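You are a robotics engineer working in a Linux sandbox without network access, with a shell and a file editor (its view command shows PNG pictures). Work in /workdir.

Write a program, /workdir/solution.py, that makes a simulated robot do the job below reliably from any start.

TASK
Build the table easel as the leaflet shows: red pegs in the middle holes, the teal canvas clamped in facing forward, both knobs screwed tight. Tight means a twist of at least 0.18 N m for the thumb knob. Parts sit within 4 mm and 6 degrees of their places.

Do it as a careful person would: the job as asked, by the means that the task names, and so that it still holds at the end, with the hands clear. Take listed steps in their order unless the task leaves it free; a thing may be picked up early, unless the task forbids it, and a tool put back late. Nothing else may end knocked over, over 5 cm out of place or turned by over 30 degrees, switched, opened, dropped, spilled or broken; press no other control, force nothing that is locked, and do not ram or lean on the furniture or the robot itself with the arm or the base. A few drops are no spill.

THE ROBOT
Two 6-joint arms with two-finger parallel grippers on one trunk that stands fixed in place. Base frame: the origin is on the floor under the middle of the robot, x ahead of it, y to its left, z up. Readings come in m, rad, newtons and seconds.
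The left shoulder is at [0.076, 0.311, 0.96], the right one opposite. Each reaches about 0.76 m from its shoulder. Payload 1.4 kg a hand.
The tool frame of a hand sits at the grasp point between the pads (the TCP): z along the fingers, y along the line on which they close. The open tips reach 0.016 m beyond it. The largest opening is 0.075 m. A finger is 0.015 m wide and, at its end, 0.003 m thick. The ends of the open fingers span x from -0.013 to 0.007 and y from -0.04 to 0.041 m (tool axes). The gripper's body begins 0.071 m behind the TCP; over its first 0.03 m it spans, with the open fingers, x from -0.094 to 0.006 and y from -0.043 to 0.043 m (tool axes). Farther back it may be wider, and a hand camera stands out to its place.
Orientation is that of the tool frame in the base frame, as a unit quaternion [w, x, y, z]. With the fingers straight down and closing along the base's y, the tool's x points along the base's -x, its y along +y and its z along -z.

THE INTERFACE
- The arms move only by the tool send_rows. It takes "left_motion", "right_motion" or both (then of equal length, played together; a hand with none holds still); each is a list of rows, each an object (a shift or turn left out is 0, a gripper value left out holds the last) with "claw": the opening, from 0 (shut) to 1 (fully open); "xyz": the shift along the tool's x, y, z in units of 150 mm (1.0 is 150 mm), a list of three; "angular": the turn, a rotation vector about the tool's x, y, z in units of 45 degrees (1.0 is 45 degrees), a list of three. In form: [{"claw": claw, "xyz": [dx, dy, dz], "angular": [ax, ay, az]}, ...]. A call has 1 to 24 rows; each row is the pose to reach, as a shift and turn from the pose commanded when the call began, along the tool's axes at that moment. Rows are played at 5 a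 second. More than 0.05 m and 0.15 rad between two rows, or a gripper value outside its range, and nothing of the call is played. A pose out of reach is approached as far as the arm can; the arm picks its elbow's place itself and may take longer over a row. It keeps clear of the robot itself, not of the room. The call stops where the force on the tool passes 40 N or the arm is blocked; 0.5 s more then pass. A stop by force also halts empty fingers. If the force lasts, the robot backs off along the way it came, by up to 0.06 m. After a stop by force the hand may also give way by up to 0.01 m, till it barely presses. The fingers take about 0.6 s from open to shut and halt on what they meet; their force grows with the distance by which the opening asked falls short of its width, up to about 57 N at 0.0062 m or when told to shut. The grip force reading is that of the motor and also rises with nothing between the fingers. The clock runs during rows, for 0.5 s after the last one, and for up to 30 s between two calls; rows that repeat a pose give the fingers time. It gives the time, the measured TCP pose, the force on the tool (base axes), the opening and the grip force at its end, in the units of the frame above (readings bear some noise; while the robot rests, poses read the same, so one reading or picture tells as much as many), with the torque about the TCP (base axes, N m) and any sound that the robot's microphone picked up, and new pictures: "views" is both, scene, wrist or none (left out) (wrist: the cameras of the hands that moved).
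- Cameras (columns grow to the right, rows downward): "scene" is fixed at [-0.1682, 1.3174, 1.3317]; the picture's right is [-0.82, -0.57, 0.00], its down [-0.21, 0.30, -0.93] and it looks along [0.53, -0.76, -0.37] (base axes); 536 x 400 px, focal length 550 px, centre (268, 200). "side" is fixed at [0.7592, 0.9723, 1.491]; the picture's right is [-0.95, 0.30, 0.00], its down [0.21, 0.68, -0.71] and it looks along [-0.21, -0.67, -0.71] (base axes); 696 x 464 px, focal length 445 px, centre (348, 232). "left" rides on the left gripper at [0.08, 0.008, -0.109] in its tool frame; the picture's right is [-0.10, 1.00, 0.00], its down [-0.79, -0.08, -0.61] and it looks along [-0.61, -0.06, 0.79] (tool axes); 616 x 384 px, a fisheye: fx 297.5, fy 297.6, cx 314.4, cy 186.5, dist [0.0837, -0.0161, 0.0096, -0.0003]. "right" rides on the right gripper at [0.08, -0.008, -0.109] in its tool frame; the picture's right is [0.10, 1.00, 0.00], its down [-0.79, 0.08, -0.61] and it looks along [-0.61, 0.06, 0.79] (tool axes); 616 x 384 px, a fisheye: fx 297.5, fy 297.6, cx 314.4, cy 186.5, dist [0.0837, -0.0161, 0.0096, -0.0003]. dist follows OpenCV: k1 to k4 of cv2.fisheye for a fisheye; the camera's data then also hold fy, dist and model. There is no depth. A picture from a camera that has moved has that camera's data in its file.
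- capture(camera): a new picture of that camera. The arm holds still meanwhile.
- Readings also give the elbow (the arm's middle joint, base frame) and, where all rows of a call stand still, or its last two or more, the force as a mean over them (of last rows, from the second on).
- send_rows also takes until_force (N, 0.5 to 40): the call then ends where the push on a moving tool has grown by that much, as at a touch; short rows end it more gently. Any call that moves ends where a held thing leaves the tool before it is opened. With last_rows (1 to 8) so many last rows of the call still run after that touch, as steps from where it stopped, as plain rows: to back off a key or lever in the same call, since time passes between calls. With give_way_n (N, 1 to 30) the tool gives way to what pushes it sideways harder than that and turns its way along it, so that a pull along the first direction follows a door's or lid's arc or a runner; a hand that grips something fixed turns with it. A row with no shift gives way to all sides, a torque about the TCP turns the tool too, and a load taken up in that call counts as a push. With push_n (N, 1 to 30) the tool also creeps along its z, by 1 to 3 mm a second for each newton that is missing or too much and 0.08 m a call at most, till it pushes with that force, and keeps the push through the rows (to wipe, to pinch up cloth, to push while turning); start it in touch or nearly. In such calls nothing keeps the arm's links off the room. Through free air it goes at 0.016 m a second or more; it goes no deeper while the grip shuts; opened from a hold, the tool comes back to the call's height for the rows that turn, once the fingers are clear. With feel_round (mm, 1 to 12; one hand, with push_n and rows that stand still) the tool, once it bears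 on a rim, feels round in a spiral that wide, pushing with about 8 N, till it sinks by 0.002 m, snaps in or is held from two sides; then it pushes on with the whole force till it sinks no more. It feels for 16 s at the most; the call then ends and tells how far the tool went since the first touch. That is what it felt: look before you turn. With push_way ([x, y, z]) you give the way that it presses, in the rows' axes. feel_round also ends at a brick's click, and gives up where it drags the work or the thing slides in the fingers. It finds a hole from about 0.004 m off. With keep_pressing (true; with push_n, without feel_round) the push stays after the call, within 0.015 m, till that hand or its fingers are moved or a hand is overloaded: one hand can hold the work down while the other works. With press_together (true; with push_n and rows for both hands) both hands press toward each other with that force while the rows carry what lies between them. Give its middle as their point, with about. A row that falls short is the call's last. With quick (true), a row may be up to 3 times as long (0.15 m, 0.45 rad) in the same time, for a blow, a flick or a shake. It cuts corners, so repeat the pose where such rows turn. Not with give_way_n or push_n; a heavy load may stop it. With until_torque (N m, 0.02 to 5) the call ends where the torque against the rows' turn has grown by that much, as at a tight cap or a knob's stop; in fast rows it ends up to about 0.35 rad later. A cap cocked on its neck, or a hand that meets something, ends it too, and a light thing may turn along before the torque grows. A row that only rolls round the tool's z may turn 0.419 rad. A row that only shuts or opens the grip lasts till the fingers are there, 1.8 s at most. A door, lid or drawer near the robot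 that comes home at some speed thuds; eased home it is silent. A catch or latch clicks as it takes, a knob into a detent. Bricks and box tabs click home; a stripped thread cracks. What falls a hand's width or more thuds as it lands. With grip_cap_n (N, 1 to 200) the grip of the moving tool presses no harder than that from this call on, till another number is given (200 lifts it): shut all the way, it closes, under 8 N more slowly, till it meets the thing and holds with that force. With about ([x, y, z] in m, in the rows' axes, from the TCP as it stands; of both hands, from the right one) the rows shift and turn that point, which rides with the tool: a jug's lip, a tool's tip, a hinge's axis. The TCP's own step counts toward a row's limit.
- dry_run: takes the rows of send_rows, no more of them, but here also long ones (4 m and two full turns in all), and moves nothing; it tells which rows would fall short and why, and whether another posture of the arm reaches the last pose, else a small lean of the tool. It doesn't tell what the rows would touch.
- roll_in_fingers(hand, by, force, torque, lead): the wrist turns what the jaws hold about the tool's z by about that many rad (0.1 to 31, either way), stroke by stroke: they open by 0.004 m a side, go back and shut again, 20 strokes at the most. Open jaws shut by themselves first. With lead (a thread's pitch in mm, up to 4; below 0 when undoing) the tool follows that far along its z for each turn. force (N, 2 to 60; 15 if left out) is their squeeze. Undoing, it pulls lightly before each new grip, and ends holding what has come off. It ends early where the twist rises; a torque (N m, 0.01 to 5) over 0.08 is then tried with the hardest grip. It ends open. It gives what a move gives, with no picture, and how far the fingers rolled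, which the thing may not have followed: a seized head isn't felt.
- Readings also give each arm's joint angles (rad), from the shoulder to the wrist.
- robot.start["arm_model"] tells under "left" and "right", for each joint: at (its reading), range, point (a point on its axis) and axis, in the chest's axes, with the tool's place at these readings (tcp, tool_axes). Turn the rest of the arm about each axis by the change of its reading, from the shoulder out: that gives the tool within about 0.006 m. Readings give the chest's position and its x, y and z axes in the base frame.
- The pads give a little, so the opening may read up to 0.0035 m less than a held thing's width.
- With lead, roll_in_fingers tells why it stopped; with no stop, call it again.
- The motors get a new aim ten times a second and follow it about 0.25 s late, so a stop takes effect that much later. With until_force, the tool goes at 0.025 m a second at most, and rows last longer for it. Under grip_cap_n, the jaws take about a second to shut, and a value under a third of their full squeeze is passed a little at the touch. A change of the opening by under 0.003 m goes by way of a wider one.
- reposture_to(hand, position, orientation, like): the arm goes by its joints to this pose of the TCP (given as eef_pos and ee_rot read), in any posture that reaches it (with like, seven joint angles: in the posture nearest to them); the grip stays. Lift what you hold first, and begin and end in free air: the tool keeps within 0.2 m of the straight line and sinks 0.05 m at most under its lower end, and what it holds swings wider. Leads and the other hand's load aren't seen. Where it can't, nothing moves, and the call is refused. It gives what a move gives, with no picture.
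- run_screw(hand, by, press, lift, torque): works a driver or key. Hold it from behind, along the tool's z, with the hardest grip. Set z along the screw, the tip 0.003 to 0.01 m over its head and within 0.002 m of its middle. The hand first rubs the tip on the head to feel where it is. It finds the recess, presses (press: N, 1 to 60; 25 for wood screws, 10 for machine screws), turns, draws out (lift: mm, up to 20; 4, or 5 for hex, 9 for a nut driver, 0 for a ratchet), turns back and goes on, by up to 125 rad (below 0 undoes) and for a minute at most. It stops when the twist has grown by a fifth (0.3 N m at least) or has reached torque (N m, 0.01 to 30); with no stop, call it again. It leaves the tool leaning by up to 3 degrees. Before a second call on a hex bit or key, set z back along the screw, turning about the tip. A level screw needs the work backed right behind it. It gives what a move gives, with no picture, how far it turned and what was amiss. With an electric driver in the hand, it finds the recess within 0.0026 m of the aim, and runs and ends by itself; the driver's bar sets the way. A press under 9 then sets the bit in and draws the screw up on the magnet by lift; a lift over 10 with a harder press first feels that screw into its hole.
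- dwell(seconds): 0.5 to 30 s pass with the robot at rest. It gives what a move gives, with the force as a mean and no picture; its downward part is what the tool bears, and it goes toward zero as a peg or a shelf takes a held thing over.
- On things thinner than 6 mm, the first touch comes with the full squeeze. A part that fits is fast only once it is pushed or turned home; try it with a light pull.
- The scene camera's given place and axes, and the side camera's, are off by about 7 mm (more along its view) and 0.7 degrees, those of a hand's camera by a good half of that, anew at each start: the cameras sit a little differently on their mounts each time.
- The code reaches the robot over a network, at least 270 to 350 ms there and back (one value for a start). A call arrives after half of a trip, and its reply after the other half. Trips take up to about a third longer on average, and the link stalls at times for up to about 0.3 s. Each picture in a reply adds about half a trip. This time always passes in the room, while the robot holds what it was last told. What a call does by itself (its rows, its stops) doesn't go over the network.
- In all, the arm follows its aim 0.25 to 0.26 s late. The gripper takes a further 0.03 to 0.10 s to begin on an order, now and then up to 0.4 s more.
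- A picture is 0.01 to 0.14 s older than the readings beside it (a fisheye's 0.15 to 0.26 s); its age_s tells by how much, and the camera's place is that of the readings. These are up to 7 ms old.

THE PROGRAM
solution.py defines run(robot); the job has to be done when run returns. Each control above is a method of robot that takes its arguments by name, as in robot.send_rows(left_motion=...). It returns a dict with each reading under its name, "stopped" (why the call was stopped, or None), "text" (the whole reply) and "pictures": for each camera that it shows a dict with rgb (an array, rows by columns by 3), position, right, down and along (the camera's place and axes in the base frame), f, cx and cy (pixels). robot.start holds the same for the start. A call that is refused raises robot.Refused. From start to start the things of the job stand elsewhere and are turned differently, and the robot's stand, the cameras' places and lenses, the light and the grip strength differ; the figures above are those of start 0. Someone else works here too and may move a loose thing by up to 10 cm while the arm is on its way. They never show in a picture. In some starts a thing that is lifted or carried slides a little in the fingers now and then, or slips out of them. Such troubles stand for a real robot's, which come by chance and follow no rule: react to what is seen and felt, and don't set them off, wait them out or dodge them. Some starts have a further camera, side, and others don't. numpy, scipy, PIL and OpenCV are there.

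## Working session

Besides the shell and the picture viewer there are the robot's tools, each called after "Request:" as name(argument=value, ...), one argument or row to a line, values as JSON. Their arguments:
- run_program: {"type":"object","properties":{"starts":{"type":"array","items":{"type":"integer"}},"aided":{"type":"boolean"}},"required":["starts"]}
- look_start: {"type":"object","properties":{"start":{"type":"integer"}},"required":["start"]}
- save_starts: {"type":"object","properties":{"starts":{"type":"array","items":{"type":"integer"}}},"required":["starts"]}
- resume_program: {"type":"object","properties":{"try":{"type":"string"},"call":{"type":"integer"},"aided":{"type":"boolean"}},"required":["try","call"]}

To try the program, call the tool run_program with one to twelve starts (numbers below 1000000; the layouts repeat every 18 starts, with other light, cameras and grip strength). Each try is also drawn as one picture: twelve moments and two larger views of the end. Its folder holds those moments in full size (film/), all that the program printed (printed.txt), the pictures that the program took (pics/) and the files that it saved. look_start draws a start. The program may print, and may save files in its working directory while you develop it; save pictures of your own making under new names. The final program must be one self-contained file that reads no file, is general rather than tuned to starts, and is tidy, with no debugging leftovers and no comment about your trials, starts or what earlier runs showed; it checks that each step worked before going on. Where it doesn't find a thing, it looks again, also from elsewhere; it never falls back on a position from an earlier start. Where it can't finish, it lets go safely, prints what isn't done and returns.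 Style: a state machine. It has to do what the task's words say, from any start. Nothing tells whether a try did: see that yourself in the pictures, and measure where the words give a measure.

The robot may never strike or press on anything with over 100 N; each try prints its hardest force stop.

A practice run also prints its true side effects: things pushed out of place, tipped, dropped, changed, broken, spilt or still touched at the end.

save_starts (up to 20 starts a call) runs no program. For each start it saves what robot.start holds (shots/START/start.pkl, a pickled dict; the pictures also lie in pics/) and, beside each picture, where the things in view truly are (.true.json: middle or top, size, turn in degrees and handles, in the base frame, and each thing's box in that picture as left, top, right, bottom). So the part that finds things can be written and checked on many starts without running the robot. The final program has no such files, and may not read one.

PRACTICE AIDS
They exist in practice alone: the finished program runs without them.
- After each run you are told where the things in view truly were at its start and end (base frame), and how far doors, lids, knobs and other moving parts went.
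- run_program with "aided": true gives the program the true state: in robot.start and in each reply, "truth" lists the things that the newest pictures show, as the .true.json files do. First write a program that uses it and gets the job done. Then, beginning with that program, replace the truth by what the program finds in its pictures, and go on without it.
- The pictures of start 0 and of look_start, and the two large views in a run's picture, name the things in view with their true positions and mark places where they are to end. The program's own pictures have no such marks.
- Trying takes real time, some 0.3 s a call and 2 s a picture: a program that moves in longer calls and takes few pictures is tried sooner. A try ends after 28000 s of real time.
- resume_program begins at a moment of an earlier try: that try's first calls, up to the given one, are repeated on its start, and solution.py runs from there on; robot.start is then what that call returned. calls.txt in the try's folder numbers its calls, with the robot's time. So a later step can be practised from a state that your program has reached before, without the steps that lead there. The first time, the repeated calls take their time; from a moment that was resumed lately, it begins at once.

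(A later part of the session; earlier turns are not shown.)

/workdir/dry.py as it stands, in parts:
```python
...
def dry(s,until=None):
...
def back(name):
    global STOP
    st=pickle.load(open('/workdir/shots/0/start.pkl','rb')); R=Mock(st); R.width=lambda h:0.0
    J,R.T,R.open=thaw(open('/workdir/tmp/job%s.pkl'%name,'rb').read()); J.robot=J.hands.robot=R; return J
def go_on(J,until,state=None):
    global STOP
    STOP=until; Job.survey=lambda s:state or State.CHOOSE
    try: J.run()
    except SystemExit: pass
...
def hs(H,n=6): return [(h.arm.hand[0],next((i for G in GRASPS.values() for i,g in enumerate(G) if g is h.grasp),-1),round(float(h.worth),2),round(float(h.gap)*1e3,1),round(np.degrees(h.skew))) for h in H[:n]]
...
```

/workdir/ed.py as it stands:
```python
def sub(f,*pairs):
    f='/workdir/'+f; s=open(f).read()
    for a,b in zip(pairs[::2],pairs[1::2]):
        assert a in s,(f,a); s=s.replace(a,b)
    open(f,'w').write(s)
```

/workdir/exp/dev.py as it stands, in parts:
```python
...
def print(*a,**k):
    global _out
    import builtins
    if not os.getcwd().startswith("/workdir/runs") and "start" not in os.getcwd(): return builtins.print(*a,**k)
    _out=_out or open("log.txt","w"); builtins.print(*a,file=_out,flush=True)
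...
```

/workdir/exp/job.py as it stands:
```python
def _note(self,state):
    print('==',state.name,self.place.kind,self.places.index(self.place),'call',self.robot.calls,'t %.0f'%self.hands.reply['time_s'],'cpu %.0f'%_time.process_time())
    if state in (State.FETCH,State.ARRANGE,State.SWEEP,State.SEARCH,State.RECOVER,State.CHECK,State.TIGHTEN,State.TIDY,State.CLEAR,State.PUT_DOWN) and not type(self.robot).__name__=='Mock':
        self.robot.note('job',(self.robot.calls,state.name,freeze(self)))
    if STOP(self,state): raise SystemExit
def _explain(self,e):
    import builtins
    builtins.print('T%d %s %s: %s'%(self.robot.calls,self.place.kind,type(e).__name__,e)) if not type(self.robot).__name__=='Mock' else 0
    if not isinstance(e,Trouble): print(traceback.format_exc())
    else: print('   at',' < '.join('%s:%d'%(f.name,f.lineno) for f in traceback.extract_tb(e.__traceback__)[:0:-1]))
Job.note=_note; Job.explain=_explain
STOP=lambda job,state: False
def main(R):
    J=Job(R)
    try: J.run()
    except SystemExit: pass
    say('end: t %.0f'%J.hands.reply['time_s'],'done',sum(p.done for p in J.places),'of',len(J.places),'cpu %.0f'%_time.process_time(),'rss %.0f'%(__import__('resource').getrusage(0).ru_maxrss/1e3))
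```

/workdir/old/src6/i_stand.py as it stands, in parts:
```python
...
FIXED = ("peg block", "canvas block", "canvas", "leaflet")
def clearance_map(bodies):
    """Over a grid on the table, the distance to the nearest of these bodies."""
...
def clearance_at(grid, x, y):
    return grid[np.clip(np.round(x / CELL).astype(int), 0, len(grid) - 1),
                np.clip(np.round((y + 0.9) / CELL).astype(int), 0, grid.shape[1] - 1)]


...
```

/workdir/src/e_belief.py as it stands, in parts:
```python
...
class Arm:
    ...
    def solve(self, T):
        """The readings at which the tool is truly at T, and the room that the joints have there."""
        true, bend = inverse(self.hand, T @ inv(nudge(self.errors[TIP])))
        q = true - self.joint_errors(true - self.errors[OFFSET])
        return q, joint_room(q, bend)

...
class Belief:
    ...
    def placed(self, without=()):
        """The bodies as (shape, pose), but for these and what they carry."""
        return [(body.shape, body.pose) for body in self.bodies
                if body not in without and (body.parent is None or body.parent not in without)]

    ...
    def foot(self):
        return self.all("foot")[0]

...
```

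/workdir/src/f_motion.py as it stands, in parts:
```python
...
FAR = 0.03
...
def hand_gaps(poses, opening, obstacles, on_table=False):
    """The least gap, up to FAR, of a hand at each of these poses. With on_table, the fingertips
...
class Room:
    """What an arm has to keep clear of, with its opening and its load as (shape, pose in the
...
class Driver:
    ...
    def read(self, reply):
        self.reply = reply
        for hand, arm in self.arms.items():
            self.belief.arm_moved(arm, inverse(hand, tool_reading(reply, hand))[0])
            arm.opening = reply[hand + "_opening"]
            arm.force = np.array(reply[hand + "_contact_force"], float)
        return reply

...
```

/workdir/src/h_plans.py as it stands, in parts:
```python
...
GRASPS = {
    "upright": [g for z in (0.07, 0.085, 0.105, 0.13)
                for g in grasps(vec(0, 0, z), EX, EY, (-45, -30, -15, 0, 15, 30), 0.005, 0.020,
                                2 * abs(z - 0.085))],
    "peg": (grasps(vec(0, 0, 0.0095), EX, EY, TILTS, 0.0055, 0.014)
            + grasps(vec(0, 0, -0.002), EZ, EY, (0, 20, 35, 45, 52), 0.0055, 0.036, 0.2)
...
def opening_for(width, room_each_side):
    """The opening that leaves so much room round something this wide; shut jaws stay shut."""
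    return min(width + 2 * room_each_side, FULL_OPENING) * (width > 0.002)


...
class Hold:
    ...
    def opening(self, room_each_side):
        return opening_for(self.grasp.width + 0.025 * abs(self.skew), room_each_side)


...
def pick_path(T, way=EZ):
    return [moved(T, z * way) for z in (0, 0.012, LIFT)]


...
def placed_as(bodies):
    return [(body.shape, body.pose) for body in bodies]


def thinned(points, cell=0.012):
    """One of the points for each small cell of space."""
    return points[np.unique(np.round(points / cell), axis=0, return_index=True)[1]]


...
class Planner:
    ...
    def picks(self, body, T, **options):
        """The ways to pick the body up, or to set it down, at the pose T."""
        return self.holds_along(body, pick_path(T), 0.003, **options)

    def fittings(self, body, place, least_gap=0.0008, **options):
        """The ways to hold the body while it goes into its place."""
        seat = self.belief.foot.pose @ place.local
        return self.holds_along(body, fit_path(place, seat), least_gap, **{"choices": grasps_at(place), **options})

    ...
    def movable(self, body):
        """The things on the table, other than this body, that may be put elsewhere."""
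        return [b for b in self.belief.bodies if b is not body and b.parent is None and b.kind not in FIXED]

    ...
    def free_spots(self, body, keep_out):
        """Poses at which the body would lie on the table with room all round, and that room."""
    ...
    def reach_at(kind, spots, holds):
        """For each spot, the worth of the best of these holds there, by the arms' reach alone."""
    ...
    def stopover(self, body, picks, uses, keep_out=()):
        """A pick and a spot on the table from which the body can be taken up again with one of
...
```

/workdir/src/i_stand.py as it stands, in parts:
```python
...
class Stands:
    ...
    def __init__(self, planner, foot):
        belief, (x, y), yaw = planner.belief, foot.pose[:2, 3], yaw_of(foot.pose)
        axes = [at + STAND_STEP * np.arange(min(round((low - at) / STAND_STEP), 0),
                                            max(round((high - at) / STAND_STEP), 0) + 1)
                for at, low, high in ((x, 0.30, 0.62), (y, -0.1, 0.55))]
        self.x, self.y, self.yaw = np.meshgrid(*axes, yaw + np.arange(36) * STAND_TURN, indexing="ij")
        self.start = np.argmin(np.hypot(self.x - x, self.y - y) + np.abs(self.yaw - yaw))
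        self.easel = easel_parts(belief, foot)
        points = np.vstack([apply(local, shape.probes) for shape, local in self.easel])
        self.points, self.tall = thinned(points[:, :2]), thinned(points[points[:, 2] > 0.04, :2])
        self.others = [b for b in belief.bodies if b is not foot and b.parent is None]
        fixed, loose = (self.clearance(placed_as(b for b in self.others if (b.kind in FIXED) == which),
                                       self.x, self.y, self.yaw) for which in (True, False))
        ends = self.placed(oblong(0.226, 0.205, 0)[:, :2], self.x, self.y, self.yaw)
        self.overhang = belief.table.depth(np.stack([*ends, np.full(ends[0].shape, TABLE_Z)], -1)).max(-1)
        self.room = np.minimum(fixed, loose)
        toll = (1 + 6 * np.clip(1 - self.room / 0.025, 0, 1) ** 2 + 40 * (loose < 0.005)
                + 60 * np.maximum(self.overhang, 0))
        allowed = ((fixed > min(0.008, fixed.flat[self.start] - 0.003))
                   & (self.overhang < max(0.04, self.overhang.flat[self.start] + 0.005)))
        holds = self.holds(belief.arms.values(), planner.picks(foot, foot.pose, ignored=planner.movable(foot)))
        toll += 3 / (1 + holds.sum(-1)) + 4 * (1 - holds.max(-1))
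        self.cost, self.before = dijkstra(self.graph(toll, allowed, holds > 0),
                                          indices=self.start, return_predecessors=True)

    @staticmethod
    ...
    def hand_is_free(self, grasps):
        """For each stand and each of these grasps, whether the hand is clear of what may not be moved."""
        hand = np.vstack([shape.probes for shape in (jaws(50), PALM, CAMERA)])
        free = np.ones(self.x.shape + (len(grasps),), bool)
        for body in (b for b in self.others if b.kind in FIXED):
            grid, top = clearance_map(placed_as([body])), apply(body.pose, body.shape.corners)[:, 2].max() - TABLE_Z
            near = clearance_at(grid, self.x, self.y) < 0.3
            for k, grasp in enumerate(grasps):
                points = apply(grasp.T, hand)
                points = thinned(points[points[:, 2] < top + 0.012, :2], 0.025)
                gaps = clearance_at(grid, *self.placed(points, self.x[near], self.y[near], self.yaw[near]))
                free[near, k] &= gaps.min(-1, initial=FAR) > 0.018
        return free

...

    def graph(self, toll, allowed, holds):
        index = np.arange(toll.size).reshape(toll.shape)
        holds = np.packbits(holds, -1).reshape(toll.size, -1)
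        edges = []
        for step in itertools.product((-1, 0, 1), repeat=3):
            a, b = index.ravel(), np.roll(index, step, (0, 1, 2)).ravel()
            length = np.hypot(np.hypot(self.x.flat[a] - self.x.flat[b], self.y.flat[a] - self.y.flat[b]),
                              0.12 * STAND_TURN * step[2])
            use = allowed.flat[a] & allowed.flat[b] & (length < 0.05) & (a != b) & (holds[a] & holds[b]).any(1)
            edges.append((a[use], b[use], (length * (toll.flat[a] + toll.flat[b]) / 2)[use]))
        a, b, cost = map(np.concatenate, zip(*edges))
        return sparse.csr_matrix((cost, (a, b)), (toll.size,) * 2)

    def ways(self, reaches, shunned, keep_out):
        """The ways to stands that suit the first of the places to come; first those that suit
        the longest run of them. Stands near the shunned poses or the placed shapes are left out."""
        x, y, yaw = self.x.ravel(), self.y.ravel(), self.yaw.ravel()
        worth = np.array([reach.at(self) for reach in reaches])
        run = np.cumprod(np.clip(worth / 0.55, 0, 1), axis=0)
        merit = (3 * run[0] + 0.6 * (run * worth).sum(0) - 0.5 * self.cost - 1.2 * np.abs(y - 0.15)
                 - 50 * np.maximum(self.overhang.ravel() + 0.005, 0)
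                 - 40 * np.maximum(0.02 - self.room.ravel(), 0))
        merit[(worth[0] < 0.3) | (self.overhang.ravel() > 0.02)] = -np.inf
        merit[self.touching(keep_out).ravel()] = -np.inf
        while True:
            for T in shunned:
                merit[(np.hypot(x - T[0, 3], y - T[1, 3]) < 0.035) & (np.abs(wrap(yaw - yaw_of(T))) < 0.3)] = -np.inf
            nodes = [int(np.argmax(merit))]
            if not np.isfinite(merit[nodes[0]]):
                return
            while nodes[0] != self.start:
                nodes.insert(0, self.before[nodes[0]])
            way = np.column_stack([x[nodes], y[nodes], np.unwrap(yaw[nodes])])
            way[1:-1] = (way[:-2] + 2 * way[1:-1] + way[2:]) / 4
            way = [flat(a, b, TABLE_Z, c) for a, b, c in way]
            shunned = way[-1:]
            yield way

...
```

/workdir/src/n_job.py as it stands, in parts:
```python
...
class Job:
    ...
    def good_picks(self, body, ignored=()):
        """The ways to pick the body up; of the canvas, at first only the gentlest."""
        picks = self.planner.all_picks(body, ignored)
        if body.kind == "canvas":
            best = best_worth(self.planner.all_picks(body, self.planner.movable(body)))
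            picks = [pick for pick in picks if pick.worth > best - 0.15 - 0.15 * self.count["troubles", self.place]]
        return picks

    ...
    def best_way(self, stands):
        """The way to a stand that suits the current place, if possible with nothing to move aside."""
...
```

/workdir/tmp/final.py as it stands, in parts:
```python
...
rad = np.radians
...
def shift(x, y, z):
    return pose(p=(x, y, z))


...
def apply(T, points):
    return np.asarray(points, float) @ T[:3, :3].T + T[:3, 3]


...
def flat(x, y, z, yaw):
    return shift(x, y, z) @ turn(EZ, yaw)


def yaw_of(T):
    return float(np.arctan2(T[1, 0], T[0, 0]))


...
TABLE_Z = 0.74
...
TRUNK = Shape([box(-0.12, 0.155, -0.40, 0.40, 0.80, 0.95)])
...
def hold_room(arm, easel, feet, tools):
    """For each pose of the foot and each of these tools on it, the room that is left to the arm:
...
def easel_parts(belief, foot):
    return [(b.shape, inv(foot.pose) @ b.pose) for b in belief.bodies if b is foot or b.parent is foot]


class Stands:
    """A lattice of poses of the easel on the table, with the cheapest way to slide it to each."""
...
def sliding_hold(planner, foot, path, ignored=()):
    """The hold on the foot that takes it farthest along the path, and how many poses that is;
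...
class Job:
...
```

```bash
cd /workdir && export OMP_NUM_THREADS=1 OPENBLAS_NUM_THREADS=1 && grep -E "^  take|^  push|^  slide|^  clear|Trouble|fetch" tmp/dry4.txt | head -30 | cut -c1-140; cat > tmp/e11.py <<'EOF'
__name__='x'
exec(open('/workdir/dry.py').read())
J=back('4_F4'); B=J.belief; H=J.hands; P=J.planner; foot=B.foot
for b in B.bodies:
    if b.parent is None: print(b.kind,b.middle*1e3,'%.0f'%np.degrees(yaw_of(b.pose)))
print('picks',hs(P.picks(foot,foot.pose,ignored=P.movable(foot)),20))
_cs=can_slide
def can_slide(planner,foot,way):
    path=np.array(way)
    print('  way',[ (round(T[0,3]*1e3),round(T[1,3]*1e3),round(np.degrees(yaw_of(T)))) for T in way])
    while len(way)>1:
        f=sliding_hold(planner,foot,way,planner.movable(foot))
        print('    ',f and (hs([f[0]]),f[1]))
        if not f:
            rest = planner.belief.placed([foot, *planner.movable(foot)]); easel=easel_parts(B,foot); path=np.array(way)
            for hold in planner.picks(foot, path[0], ignored=planner.movable(foot)):
                gaps = Room(hold.arm, hold.opening(0.007), rest).gaps(hold.arm.solve(path @ hold.T)[0], True)
                print('       ',hs([hold]),gaps[:4]*1e3,hold_room(hold.arm, easel, path, hold.T[None])[:4, 0]*1e3)
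            return False
        way=way[f[1]-1:]
    return True
try: J.best_way(Stands(P,foot))
except Trouble as e: print(e)
EOF
PYTHONPATH=$PYTHONPATH:/workdir python3 tmp/e11.py 2>&1 | head -60 | cut -c1-260
```

```text
  take upright 1.46 left 60 skew 0 
  push canvas block left [ -10.0    0.2    0.0] 20 [ 637.0  159.0  753.0] []
  pushed [ 624.9  162.3  753.0] off [   0.0    0.0    0.0    0.0    0.0    0.0] [] [   0.0   -0.0   -0.0    0.0    0.0    0.0]
  fetch upright 0.90 False
  take upright 1.17 left 15 skew 0 
  fetch upright 0.91 False
  take upright 1.03 left 19 skew 0 [ 228.1  470.5  747.0]
  fetch upright 0.91 False
  take upright 1.23 left 15 skew 0 
  fetch peg 0.70 False
  take peg 0.97 right 9 skew 0 
  fetch peg 0.73 False
  take peg 0.85 right 15 skew 0 [ 538.2 -166.2  747.0]
  fetch peg 0.73 False
  take peg 1.05 right 9 skew 0 
  fetch ledge -1.00 False
Trouble while trying to slide the easel to where the hands can work on it: the easel cannot be slid to a better stand
  fetch ledge -1.00 False
Trouble while trying to slide the easel to where the hands can work on it: the easel cannot be slid to a better stand
  fetch ledge -1.00 False
Trouble while trying to slide the easel to where the hands can work on it: the easel cannot be slid to a better stand
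  fetch ledge -1.00 False
Trouble while trying to slide the easel to where the hands can work on it: the easel cannot be slid to a better stand
  fetch ledge -1.00 False
Trouble while trying to slide the easel to where the hands can work on it: the easel cannot be slid to a better stand
foot [ 361.0  294.0  769.4] -89
cup [ 665.0    0.0  754.0] 77
cup [ 370.0   19.0  754.0] -110
ledge [ 416.0  681.0  750.0] -115
canvas [ 624.9  162.3  797.0] -97
clamp [ 434.0  114.0  748.5] -9
rail [ 266.0  -23.0  746.0] 84
knob [ 516.0   29.0  750.0] -47
knob [ 366.0  -92.0  750.0] -59
peg block [ 462.0 -125.0  753.0] -90
canvas block [ 624.9  162.3  753.0] -97
leaflet [ 618.8  530.4  872.5] -91
picks [('r', 55, 0.51, 7.0, 0), ('l', 9, 0.24, 6.5, 0)]
   way 7 [ 361.0  309.0] -139 2 []
  way [(361, 294, -89), (354, 294, -91), (357, 298, -99), (361, 309, -109), (361, 320, -119), (361, 320, -129), (361, 309, -139)]
     ([('r', 55, 0.51, 7.0, 0)], 2)
     None
        [('r', 55, 0.5, 7.0, 0)] [   8.8   -6.0  -23.4  -40.6] [  24.4  -28.1  -30.0  -30.0]
   way 10 [ 346.0  264.0] -159 0 []
  way [(361, 294, -89), (354, 294, -91), (357, 298, -99), (361, 309, -109), (361, 320, -119), (361, 320, -129), (361, 309, -139), (357, 294, -149), (350, 279, -156), (346, 264, -159)]
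     ([('r', 55, 0.51, 7.0, 0)], 2)
     None
        [('r', 55, 0.5, 7.0, 0)] [   8.8   -6.0  -23.4  -40.6] [  24.4  -28.1  -30.0  -30.0]
   way 7 [ 361.0  354.0] -139 0 []
  way [(361, 294, -89), (354, 294, -91), (357, 298, -99), (361, 309, -109), (361, 324, -119), (361, 339, -129), (361, 354, -139)]
     ([('r', 55, 0.51, 7.0, 0)], 2)
     None
        [('r', 55, 0.5, 7.0, 0)] [   8.8   -6.0  -23.4  -41.3] [  24.4  -28.1  -30.0  -30.0]
   way 9 [ 346.0  309.0] -159 0 []
  way [(361, 294, -89), (354, 294, -91), (357, 298, -99), (361, 309, -109), (361, 320, -119), (361, 324, -129), (361, 324, -139), (357, 320, -149), (346, 309, -159)]
     ([('r', 55, 0.51, 7.0, 0)], 2)
     None
        [('r', 55, 0.5, 7.0, 0)] [   8.8   -6.0  -23.4  -40.6] [  24.4  -28.1  -30.0  -30.0]
   way 10 [ 406.0  279.0] -169 0 []
  way [(361, 294, -89), (354, 294, -91), (357, 298, -99), (361, 309, -109), (361, 320, -119), (361, 324, -129), (365, 320, -139), (376, 309, -149), (391, 294, -159), (406, 279, -169)]
     ([('r', 55, 0.51, 7.0, 0)], 2)
     None
        [('r', 55, 0.5, 7.0, 0)] [   8.8   -6.0  -23.4  -40.6] [  24.4  -28.1  -30.0  -30.0]
   way 11 [ 361.0  264.0] -139 0 ['clamp']
  way [(361, 294, -89), (354, 294, -91), (357, 298, -99), (361, 309, -109), (361, 320, -119), (361, 320, -129), (357, 309, -136), (350, 294, -139), (346, 279, -139), (350, 268, -139), (361, 264, -139)]
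     ([('r', 55, 0.51, 7.0, 0)], 2)
     None
        [('r', 55, 0.5, 7.0, 0)] [   8.8   -6.0  -23.4  -40.6] [  24.4  -28.1  -30.0  -30.0]
   way 9 [ 391.0  324.0] -159 0 []
  way [(361, 294, -89), (354, 294, -91), (357, 298, -99), (361, 309, -109), (361, 320, -119), (361, 324, -129), (365, 324, -139), (376, 324, -149), (391, 324, -159)]
     ([('r', 55, 0.51, 7.0, 0)], 2)
     None
        [('r', 55, 0.5, 7.0, 0)] [   8.8   -6.0  -23.4  -40.6] [  24.4  -28.1  -30.0  -30.0]
   way 11 [ 361.0  264.0] -179 0 []
  way [(361, 294, -89), (354, 294, -91), (357, 298, -99), (361, 309, -109), (361, 320, -119), (361, 324, -129), (361, 320, -139), (361, 309, -149), (361, 294, -159), (361, 279, -169), (361, 264, -179)]
     ([('r', 55, 0.51, 7.0, 0)], 2)
     None
        [('r', 55, 0.5, 7.0, 0)] [   8.8   -6.0  -23.4  -40.6] [  24.4  -28.1  -30.0  -30.0]
   way 9 [ 361.0  354.0] -159 0 []
  way [(361, 294, -89), (354, 294, -91), (357, 298, -99), (361, 309, -109), (361, 324, -119), (361, 335, -129), (361, 339, -139), (361, 343, -149), (361, 354, -159)]
     ([('r', 55, 0.51, 7.0, 0)], 2)
     None
        [('r', 55, 0.5, 7.0, 0)] [   8.8   -6.0  -23.4  -41.3] [  24.4  -28.1  -30.0  -30.0]
   way 9 [ 346.0  399.0] -129 2 []
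  way [(361, 294, -89), (346, 298, -89), (335, 309, -91), (335, 324, -99), (342, 339, -109), (346, 354, -116), (346, 369, -119), (346, 384, -121), (346, 399, -129)]
```

```bash
cd /workdir && export OMP_NUM_THREADS=1 OPENBLAS_NUM_THREADS=1 && cat > tmp/e11.py <<'EOF'
__name__='x'
exec(open('/workdir/dry.py').read())
J=back('4_F4'); B=J.belief; H=J.hands; P=J.planner; foot=B.foot
way=[flat(x/1e3,y/1e3,TABLE_Z,rad(a)) for x,y,a in [(361, 294, -89), (354, 294, -91), (357, 298, -99), (361, 309, -109), (361, 320, -119), (361, 320, -129), (361, 309, -139)]]
path=np.array(way); easel=easel_parts(B,foot); rest = B.placed([foot, *P.movable(foot)])
for arm in B.arms.values():
  for i,g in enumerate(GRASPS['foot']):
    r=hold_room(arm,easel,path,g.T[None])[:,0]
    if (r>0).sum()>0 and hand_gaps(np.array(pick_path(path[0])) @ g.T, opening_for(g.width, 0.007), [(s,path[0]@l) for s,l in easel], True).min() > 0.003:
        print(arm.hand,i,r*1e3,Room(arm,opening_for(g.width,0.007),rest).gaps(arm.solve(path@g.T)[0],True)*1e3, Room(arm,opening_for(g.width,0.007),[]).gaps(arm.solve(path@g.T)[0],True)*1e3)
for T in way: print(hs(P.picks(foot,T,ignored=P.movable(foot))))
EOF
PYTHONPATH=$PYTHONPATH:/workdir python3 tmp/e11.py 2>&1 | head -60 | cut -c1-260
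```

```text
left 20 [ -17.5  -13.0   12.4   12.4   12.4   12.4   12.4] [  24.0   24.0   24.0   24.0   24.0   24.0   24.0] [  24.0   24.0   24.0   24.0   24.0   24.0   24.0]
left 30 [ -14.1  -11.8   18.5   30.0   30.0   30.0   30.0] [ -18.7  -20.6    2.7   27.0   27.0   27.0   27.0] [ -18.7  -20.6    2.7   27.0   27.0   27.0   27.0]
left 31 [ -30.0  -30.0  -13.4   28.0   30.0   30.0   30.0] [ -43.3  -34.5   -1.7    4.4    4.4    4.4    4.4] [ -43.3  -34.5   -1.7    4.4    4.4    4.4    4.4]
left 32 [  -0.4    0.6    5.1   30.0   30.0   30.0   30.0] [ -28.7  -27.0    5.4   30.0   30.0   30.0   30.0] [ -28.7  -27.0    5.4   30.0   30.0   30.0   30.0]
left 33 [ -30.0  -30.0  -30.0   -3.5   30.0   30.0   30.0] [ -26.5  -24.9   -3.3   30.0   30.0   30.0   30.0] [ -26.5  -24.9   -3.3   30.0   30.0   30.0   30.0]
left 35 [ -30.0  -30.0  -30.0  -30.0   -3.1   26.5   30.0] [  10.4   14.0   13.1   30.0   30.0   30.0   30.0] [  10.4   14.0   13.1   30.0   30.0   30.0   30.0]
left 37 [ -30.0  -30.0  -30.0  -30.0  -30.0  -17.9    5.9] [  30.0   30.0   30.0   30.0   30.0   30.0   30.0] [  30.0   30.0   30.0   30.0   30.0   30.0   30.0]
left 50 [  -0.9  -10.7  -30.0  -30.0  -30.0  -24.7    6.5] [ -17.5  -28.0  -36.0  -38.0  -38.5  -35.5  -24.5] [ -17.5  -28.0  -36.0  -38.0  -38.5  -35.5  -24.5]
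left 51 [ -30.0  -30.0  -30.0  -30.0  -30.0    3.5   30.0] [ -64.4  -70.2  -73.6  -73.6  -73.1  -42.4  -24.3] [ -64.4  -70.2  -73.6  -73.6  -73.1  -42.4  -24.3]
left 52 [   1.2    0.7   -2.4   -3.9   -0.6    7.1   21.9] [ -26.0  -36.5  -46.8  -50.8  -53.7  -39.0  -18.9] [ -26.0  -36.5  -46.8  -50.8  -53.7  -39.0  -18.9]
left 53 [ -30.0  -30.0  -30.0  -30.0  -30.0  -15.2   10.5] [ -28.6  -35.1  -41.1  -43.5  -45.9  -37.0  -33.2] [ -28.6  -35.1  -41.1  -43.5  -45.9  -37.0  -33.2]
left 55 [ -30.0  -30.0  -30.0  -30.0  -30.0  -30.0    1.1] [  21.0   10.5   -4.1  -16.5  -26.1  -26.4  -24.0] [  21.0   10.5   -4.1  -16.5  -26.1  -26.4  -24.0]
right 20 [ -30.0  -26.0   12.4    2.2   -8.4  -18.8  -28.8] [  23.8   24.0   24.0   24.0   24.0   24.0   24.0] [  23.8   24.0   24.0   24.0   24.0   24.0   24.0]
right 50 [  30.0   30.0  -21.4  -30.0  -30.0  -30.0  -30.0] [ -17.5  -28.0  -36.0  -43.7  -50.4  -51.6  -50.0] [ -17.5  -28.0  -36.0  -43.7  -50.4  -51.6  -50.0]
right 51 [  30.0   30.0  -30.0  -30.0  -30.0  -30.0  -30.0] [ -64.4  -70.2  -74.0  -74.8  -74.7  -74.0  -74.0] [ -64.4  -70.2  -74.0  -74.8  -74.7  -74.0  -74.0]
right 52 [  30.0   30.0  -27.0  -30.0  -30.0  -30.0  -30.0] [ -26.0  -36.5  -47.0  -58.8  -61.0  -59.4  -57.4] [ -26.0  -36.5  -47.0  -58.8  -61.0  -59.4  -57.4]
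right 53 [  30.0   30.0  -26.0  -30.0  -30.0  -30.0  -30.0] [ -28.6  -35.1  -41.4  -49.2  -57.2  -58.4  -53.9] [ -28.6  -35.1  -41.4  -49.2  -57.2  -58.4  -53.9]
right 55 [  13.4   24.8  -28.2  -30.0  -30.0  -30.0  -30.0] [  21.0   10.5   -6.3  -23.4  -40.5  -48.5  -48.3] [  21.0   10.5   -6.3  -23.4  -40.5  -48.5  -48.3]
right 78 [ -30.0  -30.0  -30.0  -30.0  -30.0  -30.0   22.9] [  30.0   30.0   30.0   30.0   30.0   30.0   30.0] [  30.0   30.0   30.0   30.0   30.0   30.0   30.0]
right 79 [ -30.0  -30.0  -30.0  -30.0  -30.0  -30.0   16.7] [  30.0   30.0   30.0   30.0   30.0   30.0   30.0] [  30.0   30.0   30.0   30.0   30.0   30.0   30.0]
right 81 [ -30.0  -30.0  -30.0  -30.0  -30.0  -30.0   29.4] [  25.5   25.5   25.1   24.9   25.4   27.5   30.0] [  25.5   25.5   25.1   24.9   25.4   27.5   30.0]
[('r', 55, 0.51, 7.0, 0), ('l', 9, 0.24, 6.5, 0)]
[('r', 55, 0.52, 7.0, 0)]
[('l', 32, 0.75, 4.5, 0), ('r', 20, 0.72, 6.5, 0), ('l', 20, 0.52, 6.5, 0)]
[('r', 20, 0.84, 6.5, 0), ('l', 30, 0.82, 7.0, 0), ('l', 20, 0.77, 6.5, 0), ('l', 32, 0.75, 4.5, 0), ('l', 31, 0.49, 4.4, 0), ('l', 33, 0.25, 7.0, 0)]
[('l', 30, 0.83, 7.0, 0), ('l', 20, 0.82, 6.5, 0), ('l', 32, 0.74, 4.5, 0), ('l', 33, 0.68, 7.0, 0), ('l', 31, 0.64, 4.4, 0), ('l', 35, 0.27, 7.0, 0)]
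[('l', 20, 0.84, 6.5, 0), ('l', 30, 0.81, 7.0, 0), ('l', 33, 0.78, 7.0, 0), ('l', 32, 0.73, 4.5, 0), ('l', 31, 0.67, 4.4, 0), ('l', 35, 0.63, 7.0, 0)]
[('l', 20, 0.85, 6.5, 0), ('l', 33, 0.81, 7.0, 0), ('l', 30, 0.79, 7.0, 0), ('l', 35, 0.75, 7.0, 0), ('l', 32, 0.72, 4.5, 0), ('l', 31, 0.69, 4.4, 0)]
```

```bash
cd /workdir && export OMP_NUM_THREADS=1 OPENBLAS_NUM_THREADS=1 && python3 - <<'EOF'
from ed import sub
sub('src/i_stand.py',
'''        for body in (b for b in self.others if b.kind in FIXED):
            grid, top = clearance_map(placed_as([body])), apply(body.pose, body.shape.corners)[:, 2].max() - TABLE_Z
            near = clearance_at(grid, self.x, self.y) < 0.3
            for k, grasp in enumerate(grasps):
                points = apply(grasp.T, hand)
                points = thinned(points[points[:, 2] < top + 0.012, :2], 0.025)
                gaps = clearance_at(grid, *self.placed(points, self.x[near], self.y[near], self.yaw[near]))
                free[near, k] &= gaps.min(-1, initial=FAR) > 0.018
''','''        for shape, T in placed_as(b for b in self.others if b.kind in FIXED) + [(TRUNK, np.eye(4))]:
            grid, heights = clearance_map([(shape, T)]), apply(T, shape.corners)[:, 2] - TABLE_Z
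            near = clearance_at(grid, self.x, self.y) < 0.3
            for k, grasp in enumerate(grasps):
                points = apply(grasp.T, hand)
                level = (points[:, 2] > heights.min() - 0.012) & (points[:, 2] < heights.max() + 0.012)
                points = thinned(points[level, :2], 0.025)
                gaps = clearance_at(grid, *self.placed(points, self.x[near], self.y[near], self.yaw[near]))
                free[near, k] &= gaps.min(-1, initial=FAR) > (0.010 if shape is TRUNK else 0.018)
''')
EOF
time (PYTHONPATH=$PYTHONPATH:/workdir python3 dry.py 4 & (cat > tmp/e12.py <<'EOF'
__name__='x'
exec(open('/workdir/dry.py').read())
J=back('17_F4'); B=J.belief; H=J.hands; P=J.planner; foot=B.foot
_u=Job.unblock
def unblock(self,bodies):
    b=bodies[0]; print('UNBLOCK',b.middle*1e3,np.degrees(yaw_of(b.pose)),hs(self.good_picks(b),12),hs(P.fittings(b,self.place),30))
    uses=P.fittings(b,self.place); picks=self.good_picks(b)
    for i in range(3):
        spots,room=P.free_spots(b,()); a,c=P.reach_at('ledge',spots,picks),P.reach_at('ledge',spots,uses); w=np.minimum(a,c)
        print(len(spots),(a>0).sum(),(c>0).sum(),(w>0).sum(), P.stopover(b,picks,uses) is not None)
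    raise SystemExit
Job.unblock=unblock
go_on(J,lambda j,s:j.place.kind!='ledge')
EOF
PYTHONPATH=$PYTHONPATH:/workdir python3 tmp/e12.py 2>&1 | grep -v "slid \[" | tail -22| cut -c1-700); wait); awk '/no hand can bring/{f=1} f' tmp/dry17.txt | grep -E "^  take|^  push|^  slide|^  clear|Trouble|fetch" | head -8
```

```text
== SURVEY ledge 4 call 0 t 267 cpu 1
== CHOOSE ledge 4 call 0 t 267 cpu 1
== FETCH ledge 4 call 0 t 267 cpu 1
  fetch ledge -1.00 False
== ARRANGE ledge 4 call 0 t 267 cpu 1
   way 7 [ 442.0  154.0] -136 2 []
  slide left 50 7 of 7
  grip miss [  -0.0    0.0   -0.0   -0.0    0.0   -0.0]
  opening 27.0
  easel at [  -1.6    1.6    0.0    0.0    0.0    0.3]
== CHOOSE ledge 4 call 14 t 30 cpu 10
== FETCH ledge 4 call 14 t 30 cpu 10
  fetch ledge 0.90 True
UNBLOCK [ 458.0  483.0  750.0] -7.999999999991999 [('l', 83, 0.99, 7.0, 0), ('l', 81, 0.98, 7.0, 0), ('l', 85, 0.98, 7.0, 0), ('l', 87, 0.97, 7.0, 0), ('l', 63, 0.95, 7.0, 0), ('l', 101, 0.95, 7.0, 0), ('l', 65, 0.94, 7.0, 0), ('l', 103, 0.94, 7.0, 0), ('l', 67, 0.94, 7.0, 0), ('l', 105, 0.93, 6.4, 0), ('l', 69, 0.93, 7.0, 0), ('l', 45, 0.91, 7.0, 0)] [('r', 108, 0.9, 7.0, 0), ('r', 110, 0.9, 7.0, 0), ('r', 128, 0.89, 7.0, 0), ('r', 126, 0.89, 7.0, 0), ('r', 146, 0.87, 7.0, 0), ('r', 144, 0.87, 7.0, 0), ('r', 148, 0.86, 7.0, 0), ('r', 130, 0.7, 3.9, 0)]
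1491 1491 0 0 False
1489 1489 0 0 False
1494 1494 0 0 False
4 cpu 79 robot 361 push 1 slide 0 clear 0 take 7 troubles 5 == RECOVER ledge 4 call 126 t 361 cpu 80
Trouble while trying to pick up the next part: no hand can bring the ledge to its place
   at unblock:348 < fetch:327
  fetch ledge 0.90 False
  slide left 30 7 of 19
  slide right 50 8 of 13
  slide left 35 6 of 6
  fetch ledge 0.83 True
  take ledge 1.17 left 51 skew 0 
real	1m20.112s
user	1m29.128s
sys	0m2.284s
```

```bash
cd /workdir && export OMP_NUM_THREADS=1 OPENBLAS_NUM_THREADS=1 && tail -22 tmp/dry4.txt | cut -c1-150; cat > tmp/e11.py <<'EOF'
__name__='x'
exec(open('/workdir/dry.py').read())
J=back('4_F4'); B=J.belief; H=J.hands; P=J.planner; foot=B.foot
easel=easel_parts(B,foot); rest = B.placed([foot, *P.movable(foot)])
_h=Stands.holds
def holds(self,arms,picks):
    self.H=_h(self,arms,picks); return self.H
Stands.holds=holds
S=Stands(P,foot); print(np.isfinite(S.cost).sum())
standing = shift(0, 0, TABLE_Z); ea = [(shape, standing @ local) for shape, local in S.easel]
gi = [i for i,g in enumerate(GRASPS["foot"]) if hand_gaps(np.array(pick_path(standing)) @ g.T, opening_for(g.width, 0.007), ea, True).min() > 0.003]
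names=[a[0]+str(i) for a in B.arms for i in gi]
i,j,k=np.unravel_index(S.start,S.x.shape)
for dk in (-1,0,1):
  for di in (-1,0,1,2,3):
    for dj in (-1,0,1):
        n=(i+di,j+dj,(k+dk)%36); T=flat(S.x[n],S.y[n],TABLE_Z,S.yaw[n])
        print(di,dj,dk,'%.2f'%S.cost.reshape(S.x.shape)[n],[(names[m],round(float(S.H[n][m]),1)) for m in np.flatnonzero(S.H[n])], [h[0]+str(h[1]) for h in hs(P.picks(foot,T,ignored=P.movable(foot)))])
EOF
PYTHONPATH=$PYTHONPATH:/workdir python3 tmp/e11.py 2>&1 | head -60 | cut -c1-200
```

```text
Trouble while trying to slide the easel to where the hands can work on it: the easel cannot be slid to a better stand
   at best_way:428 < arrange:434
== RECOVER ledge 4 call 126 t 361 cpu 69
== CHOOSE ledge 4 call 126 t 361 cpu 69
== FETCH ledge 4 call 126 t 361 cpu 69
  fetch ledge -1.00 False
== ARRANGE ledge 4 call 126 t 361 cpu 69
   way 7 [ 361.0  309.0] -139 2 []
   way 10 [ 346.0  264.0] -159 0 []
   way 7 [ 361.0  354.0] -139 0 []
   way 9 [ 346.0  309.0] -159 0 []
   way 10 [ 406.0  279.0] -169 0 []
   way 11 [ 361.0  264.0] -139 0 ['clamp']
   way 9 [ 391.0  324.0] -159 0 []
   way 11 [ 361.0  264.0] -179 0 []
   way 9 [ 361.0  354.0] -159 0 []
   way 10 [ 346.0  399.0] -129 2 []
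   way 7 [ 406.0  294.0] -139 2 ['clamp']
   way 13 [ 346.0  219.0] -159 0 ['clamp']
Trouble while trying to slide the easel to where the hands can work on it: the easel cannot be slid to a better stand
   at best_way:428 < arrange:434
== RECOVER ledge 4 call 126 t 361 cpu 80
11159
-1 -1 -1 0.17 [('r20', 0.6)] ['r20', 'l20']
-1 0 -1 0.18 [('l20', 0.3), ('r20', 0.6)] ['r20', 'l20']
-1 1 -1 0.23 [('l20', 0.8), ('l30', 1.0), ('l31', 0.4), ('l32', 0.5)] ['l32', 'r20', 'l30', 'l20']
0 -1 -1 0.09 [('r20', 0.7), ('r55', 0.7)] ['r20', 'l20']
0 0 -1 0.26 [('l20', 0.4)] ['r20', 'l20']
0 1 -1 0.25 [('l20', 0.8), ('l30', 1.0), ('l32', 0.4)] ['l32', 'l30', 'l20']
1 -1 -1 0.09 [('r20', 0.8), ('r55', 0.4)] ['r20', 'l20']
1 0 -1 0.26 [('l20', 0.4), ('l32', 0.1)] ['l32', 'l30', 'l20', 'r20']
1 1 -1 0.24 [('l20', 0.8), ('l30', 1.0), ('l32', 0.3)] ['l32', 'l30', 'l20']
2 -1 -1 0.32 [('l20', 0.1)] ['l32', 'l20', 'r20']
2 0 -1 0.27 [('l20', 0.5)] ['l32', 'l30', 'l20']
2 1 -1 0.25 [('l20', 0.8), ('l30', 1.0), ('l32', 0.2)] ['l30', 'l32', 'l20']
3 -1 -1 0.27 [('l20', 0.2), ('l30', 1.0)] ['l30', 'l32', 'l20']
3 0 -1 0.25 [('l20', 0.5), ('l30', 1.0)] ['l30', 'l32', 'l20']
3 1 -1 0.26 [('l20', 0.8), ('l30', 1.0), ('l32', 0.1)] ['l30', 'l32', 'l20']
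-1 -1 0 0.07 [('r55', 0.6)] ['r55', 'r20', 'l9']
-1 0 0 0.06 [('r55', 0.3)] ['r55']
-1 1 0 inf [] []
0 -1 0 0.07 [('r55', 0.3)] ['r55', 'l9']
0 0 0 0.00 [('l9', 1.0), ('r55', 1.0)] ['r55', 'l9']
0 1 0 inf [] []
1 -1 0 0.10 [('r55', 0.1)] ['l9', 'r55']
1 0 0 inf [] ['r55', 'l9']
1 1 0 inf [] ['l20']
2 -1 0 0.25 [('l9', 0.0)] ['l52', 'r52', 'l9', 'r55']
2 0 0 inf [] ['l52', 'l9']
2 1 0 inf [] ['l52', 'l20']
3 -1 0 0.20 [('r52', 1.0), ('r53', 0.8)] ['l32', 'l52', 'l9', 'r53', 'r52', 'r55']
3 0 0 0.24 [('r53', 0.9)] ['l32', 'l52', 'r53', 'l9']
3 1 0 0.25 [('r53', 1.0)] ['l32', 'l52', 'r53', 'l20', 'l9']
-1 -1 1 0.08 [('l9', 0.8)] ['l9']
-1 0 1 0.07 [('l9', 0.8)] ['l9']
-1 1 1 0.10 [('l9', 0.6)] ['l9']
0 -1 1 0.08 [('l9', 0.8)] ['l9']
0 0 1 0.06 [('l9', 0.8)] ['l9']
0 1 1 0.08 [('l9', 0.6)] ['l9']
1 -1 1 0.10 [('l9', 0.8)] ['l52', 'l9', 'r52']
1 0 1 0.07 [('l9', 0.8)] ['l52', 'l9', 'r52']
1 1 1 0.09 [('l9', 0.7)] ['l52', 'l9', 'r52']
2 -1 1 0.14 [('l9', 0.8), ('l52', 1.0), ('r52', 0.7)] ['l9', 'l52', 'r52']
2 0 1 0.12 [('l9', 0.8), ('l52', 0.5), ('r52', 0.7)] ['l52', 'l9', 'r52']
2 1 1 0.15 [('l9', 0.7), ('l52', 0.0)] ['l52', 'l9']
3 -1 1 0.19 [('l50', 1.0), ('l52', 1.0), ('r50', 1.0), ('r52', 0.6)] ['r50', 'l50', 'l9', 'l52', 'r52']
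3 0 1 0.15 [('l50', 1.0), ('l52', 0.4), ('r50', 1.0)] ['r50', 'l50', 'l52', 'l9', 'r52']
3 1 1 0.18 [('l50', 1.0), ('r50', 1.0)] ['r50', 'l50', 'l52', 'l9']
```

```bash
cd /workdir && export OMP_NUM_THREADS=1 OPENBLAS_NUM_THREADS=1 && python3 - <<'EOF'
from ed import sub
sub('src/i_stand.py',
'''        toll += 3 / (1 + holds.sum(-1)) + 4 * (1 - holds.max(-1))
        self.cost, self.before = dijkstra(self.graph(toll, allowed, holds > 0),
                                          indices=self.start, return_predecessors=True)
''','''        toll += 3 / (1 + holds.sum(-1)) + 4 * (1 - holds.max(-1))
        self.firm = (holds > 0.9).sum(-1).ravel() > 1
        self.cost, self.before = dijkstra(self.graph(toll, allowed, holds), indices=self.start, return_predecessors=True)
''',
'''    def graph(self, toll, allowed, holds):
        index = np.arange(toll.size).reshape(toll.shape)
        holds = np.packbits(holds, -1).reshape(toll.size, -1)
''','''    def graph(self, toll, allowed, holds):
        """The steps between neighbouring stands that can be made with one hold, and their costs."""
        index = np.arange(toll.size).reshape(toll.shape)
        holds, easy = (np.packbits(holds > least, -1).reshape(toll.size, -1) for least in (0, 0.6))
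''',
'''            edges.append((a[use], b[use], (length * (toll.flat[a] + toll.flat[b]) / 2)[use]))
''','''            cost = length * ((toll.flat[a] + toll.flat[b]) / 2 + 8 * ~(easy[a] & easy[b]).any(1))
            edges.append((a[use], b[use], cost[use]))
''',
'''            way[1:-1] = (way[:-2] + 2 * way[1:-1] + way[2:]) / 4
''','''            way[1:-1] += (way[:-2] - 2 * way[1:-1] + way[2:]) / 4 * self.firm[nodes[1:-1], None]
''')
EOF
cat > tmp/e11.py <<'EOF'
__name__='x'
exec(open('/workdir/dry.py').read())
J=back('4_F4')
go_on(J,lambda j,s:j.count['troubles',j.place]>2)
EOF
time PYTHONPATH=$PYTHONPATH:/workdir python3 tmp/e11.py 2>&1 | grep -E "^  take|^  push|^  slide|^  clear|Trouble|fetch|  way|built|done" | cut -c1-200
```

```text
  fetch ledge -1.00 False
   way 10 [ 361.0  309.0] -139 2 []
   way 13 [ 346.0  264.0] -159 0 []
   way 10 [ 361.0  354.0] -139 0 []
   way 12 [ 346.0  309.0] -159 0 []
   way 13 [ 406.0  279.0] -169 0 []
   way 14 [ 361.0  264.0] -139 0 ['clamp']
   way 12 [ 391.0  324.0] -159 0 []
   way 14 [ 361.0  264.0] -179 0 []
   way 12 [ 361.0  354.0] -159 0 []
   way 10 [ 346.0  399.0] -129 2 []
   way 11 [ 406.0  294.0] -139 2 ['clamp']
   way 16 [ 346.0  219.0] -159 0 ['clamp']
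Trouble while trying to slide the easel to where the hands can work on it: the easel cannot be slid to a better stand
  fetch ledge -1.00 False
   way 13 [ 346.0  264.0] -159 0 []
   way 11 [ 361.0  309.0] -149 0 []
   way 13 [ 406.0  279.0] -169 0 []
   way 12 [ 391.0  339.0] -159 0 []
   way 11 [ 361.0  369.0] -149 0 []
   way 14 [ 361.0  264.0] -179 0 []
   way 13 [ 361.0  309.0] -169 0 []
   way 14 [ 391.0  264.0] -149 2 ['clamp']
   way 16 [ 331.0  219.0] -169 0 ['clamp']
   way 16 [ 406.0  234.0] -179 0 ['clamp']
   way 12 [ 331.0  339.0] -159 0 []
   way 16 [ 376.0  219.0] -159 0 ['clamp']
Trouble while trying to slide the easel to where the hands can work on it: the easel cannot be slid to a better stand
  fetch ledge -1.00 False
   way 10 [ 361.0  309.0] -139 2 []
   way 13 [ 346.0  264.0] -159 0 []
   way 10 [ 361.0  354.0] -139 0 []
   way 12 [ 346.0  309.0] -159 0 []
   way 13 [ 406.0  279.0] -169 0 []
   way 14 [ 361.0  264.0] -139 0 ['clamp']
   way 12 [ 391.0  324.0] -159 0 []
   way 14 [ 361.0  264.0] -179 0 []
   way 12 [ 361.0  354.0] -159 0 []
   way 10 [ 346.0  399.0] -129 2 []
   way 11 [ 406.0  294.0] -139 2 ['clamp']
   way 16 [ 346.0  219.0] -159 0 ['clamp']
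Trouble while trying to slide the easel to where the hands can work on it: the easel cannot be slid to a better stand
real	0m36.545s
user	0m35.071s
sys	0m1.311s
```

```bash
cd /workdir && export OMP_NUM_THREADS=1 OPENBLAS_NUM_THREADS=1 && cat > tmp/e13.py <<'EOF'
__name__='x'
exec(open('/workdir/dry.py').read())
J=back('4_F4'); B=J.belief; H=J.hands; P=J.planner; foot=B.foot
def can_slide(planner,foot,way):
    path=np.array(way)
    print('  way',[ (round(T[0,3]*1e3),round(T[1,3]*1e3),round(np.degrees(yaw_of(T)))) for T in way])
    while len(way)>1:
        f=sliding_hold(planner,foot,way,planner.movable(foot))
        print('    ',f and (hs([f[0]]),f[1]))
        if 1:
            rest = planner.belief.placed([foot, *planner.movable(foot)]); easel=easel_parts(B,foot); path=np.array(way)
            for hold in planner.picks(foot, path[0], ignored=planner.movable(foot)):
                gaps = Room(hold.arm, hold.opening(0.007), rest).gaps(hold.arm.solve(path @ hold.T)[0], True)
                print('       ',hs([hold]),gaps[:6]*1e3,hold_room(hold.arm, easel, path, hold.T[None])[:6, 0]*1e3)
        if not f: raise SystemExit
        way=way[f[1]-1:]
    return True
try: J.best_way(Stands(P,foot))
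except Trouble as e: print(e)
EOF
PYTHONPATH=$PYTHONPATH:/workdir python3 tmp/e13.py 2>&1 | head -60 | cut -c1-260
```

```text
   way 10 [ 361.0  309.0] -139 2 []
  way [(361, 294, -89), (376, 294, -79), (391, 309, -74), (406, 320, -79), (414, 324, -89), (406, 324, -99), (391, 324, -109), (376, 324, -119), (365, 320, -129), (361, 309, -139)]
     ([('l', 9, 0.24, 6.5, 0)], 4)
        [('r', 55, 0.51, 7.0, 0)] [  21.0   30.0   30.0   30.0   30.0   28.5] [  13.4  -30.0  -30.0  -30.0  -30.0  -30.0]
        [('l', 9, 0.24, 6.5, 0)] [  24.0   24.0   24.0   24.0   24.0   10.0] [  -4.2   12.4   12.4   12.1  -10.3  -30.0]
     None
        [('r', 50, 0.83, 7.0, 0)] [  13.5    5.6   -8.7  -27.6  -44.2  -50.7] [  30.0   18.0  -30.0  -30.0  -30.0  -30.0]
        [('l', 50, 0.79, 7.0, 0)] [  13.5    5.6  -10.2  -14.2  -29.6  -33.5] [  30.0   17.2  -10.5  -30.0  -30.0  -22.7]
        [('l', 52, 0.74, 4.0, 0)] [  30.0   26.5    1.3  -24.7  -42.7  -36.3] [   1.9   -2.0   -3.8   -3.5   -0.1    7.0]
        [('l', 9, 0.61, 6.5, 0)] [  24.0   24.0   10.0    4.5   -1.2   -1.5] [  12.1  -10.3  -30.0  -30.0  -30.0  -30.0]
```

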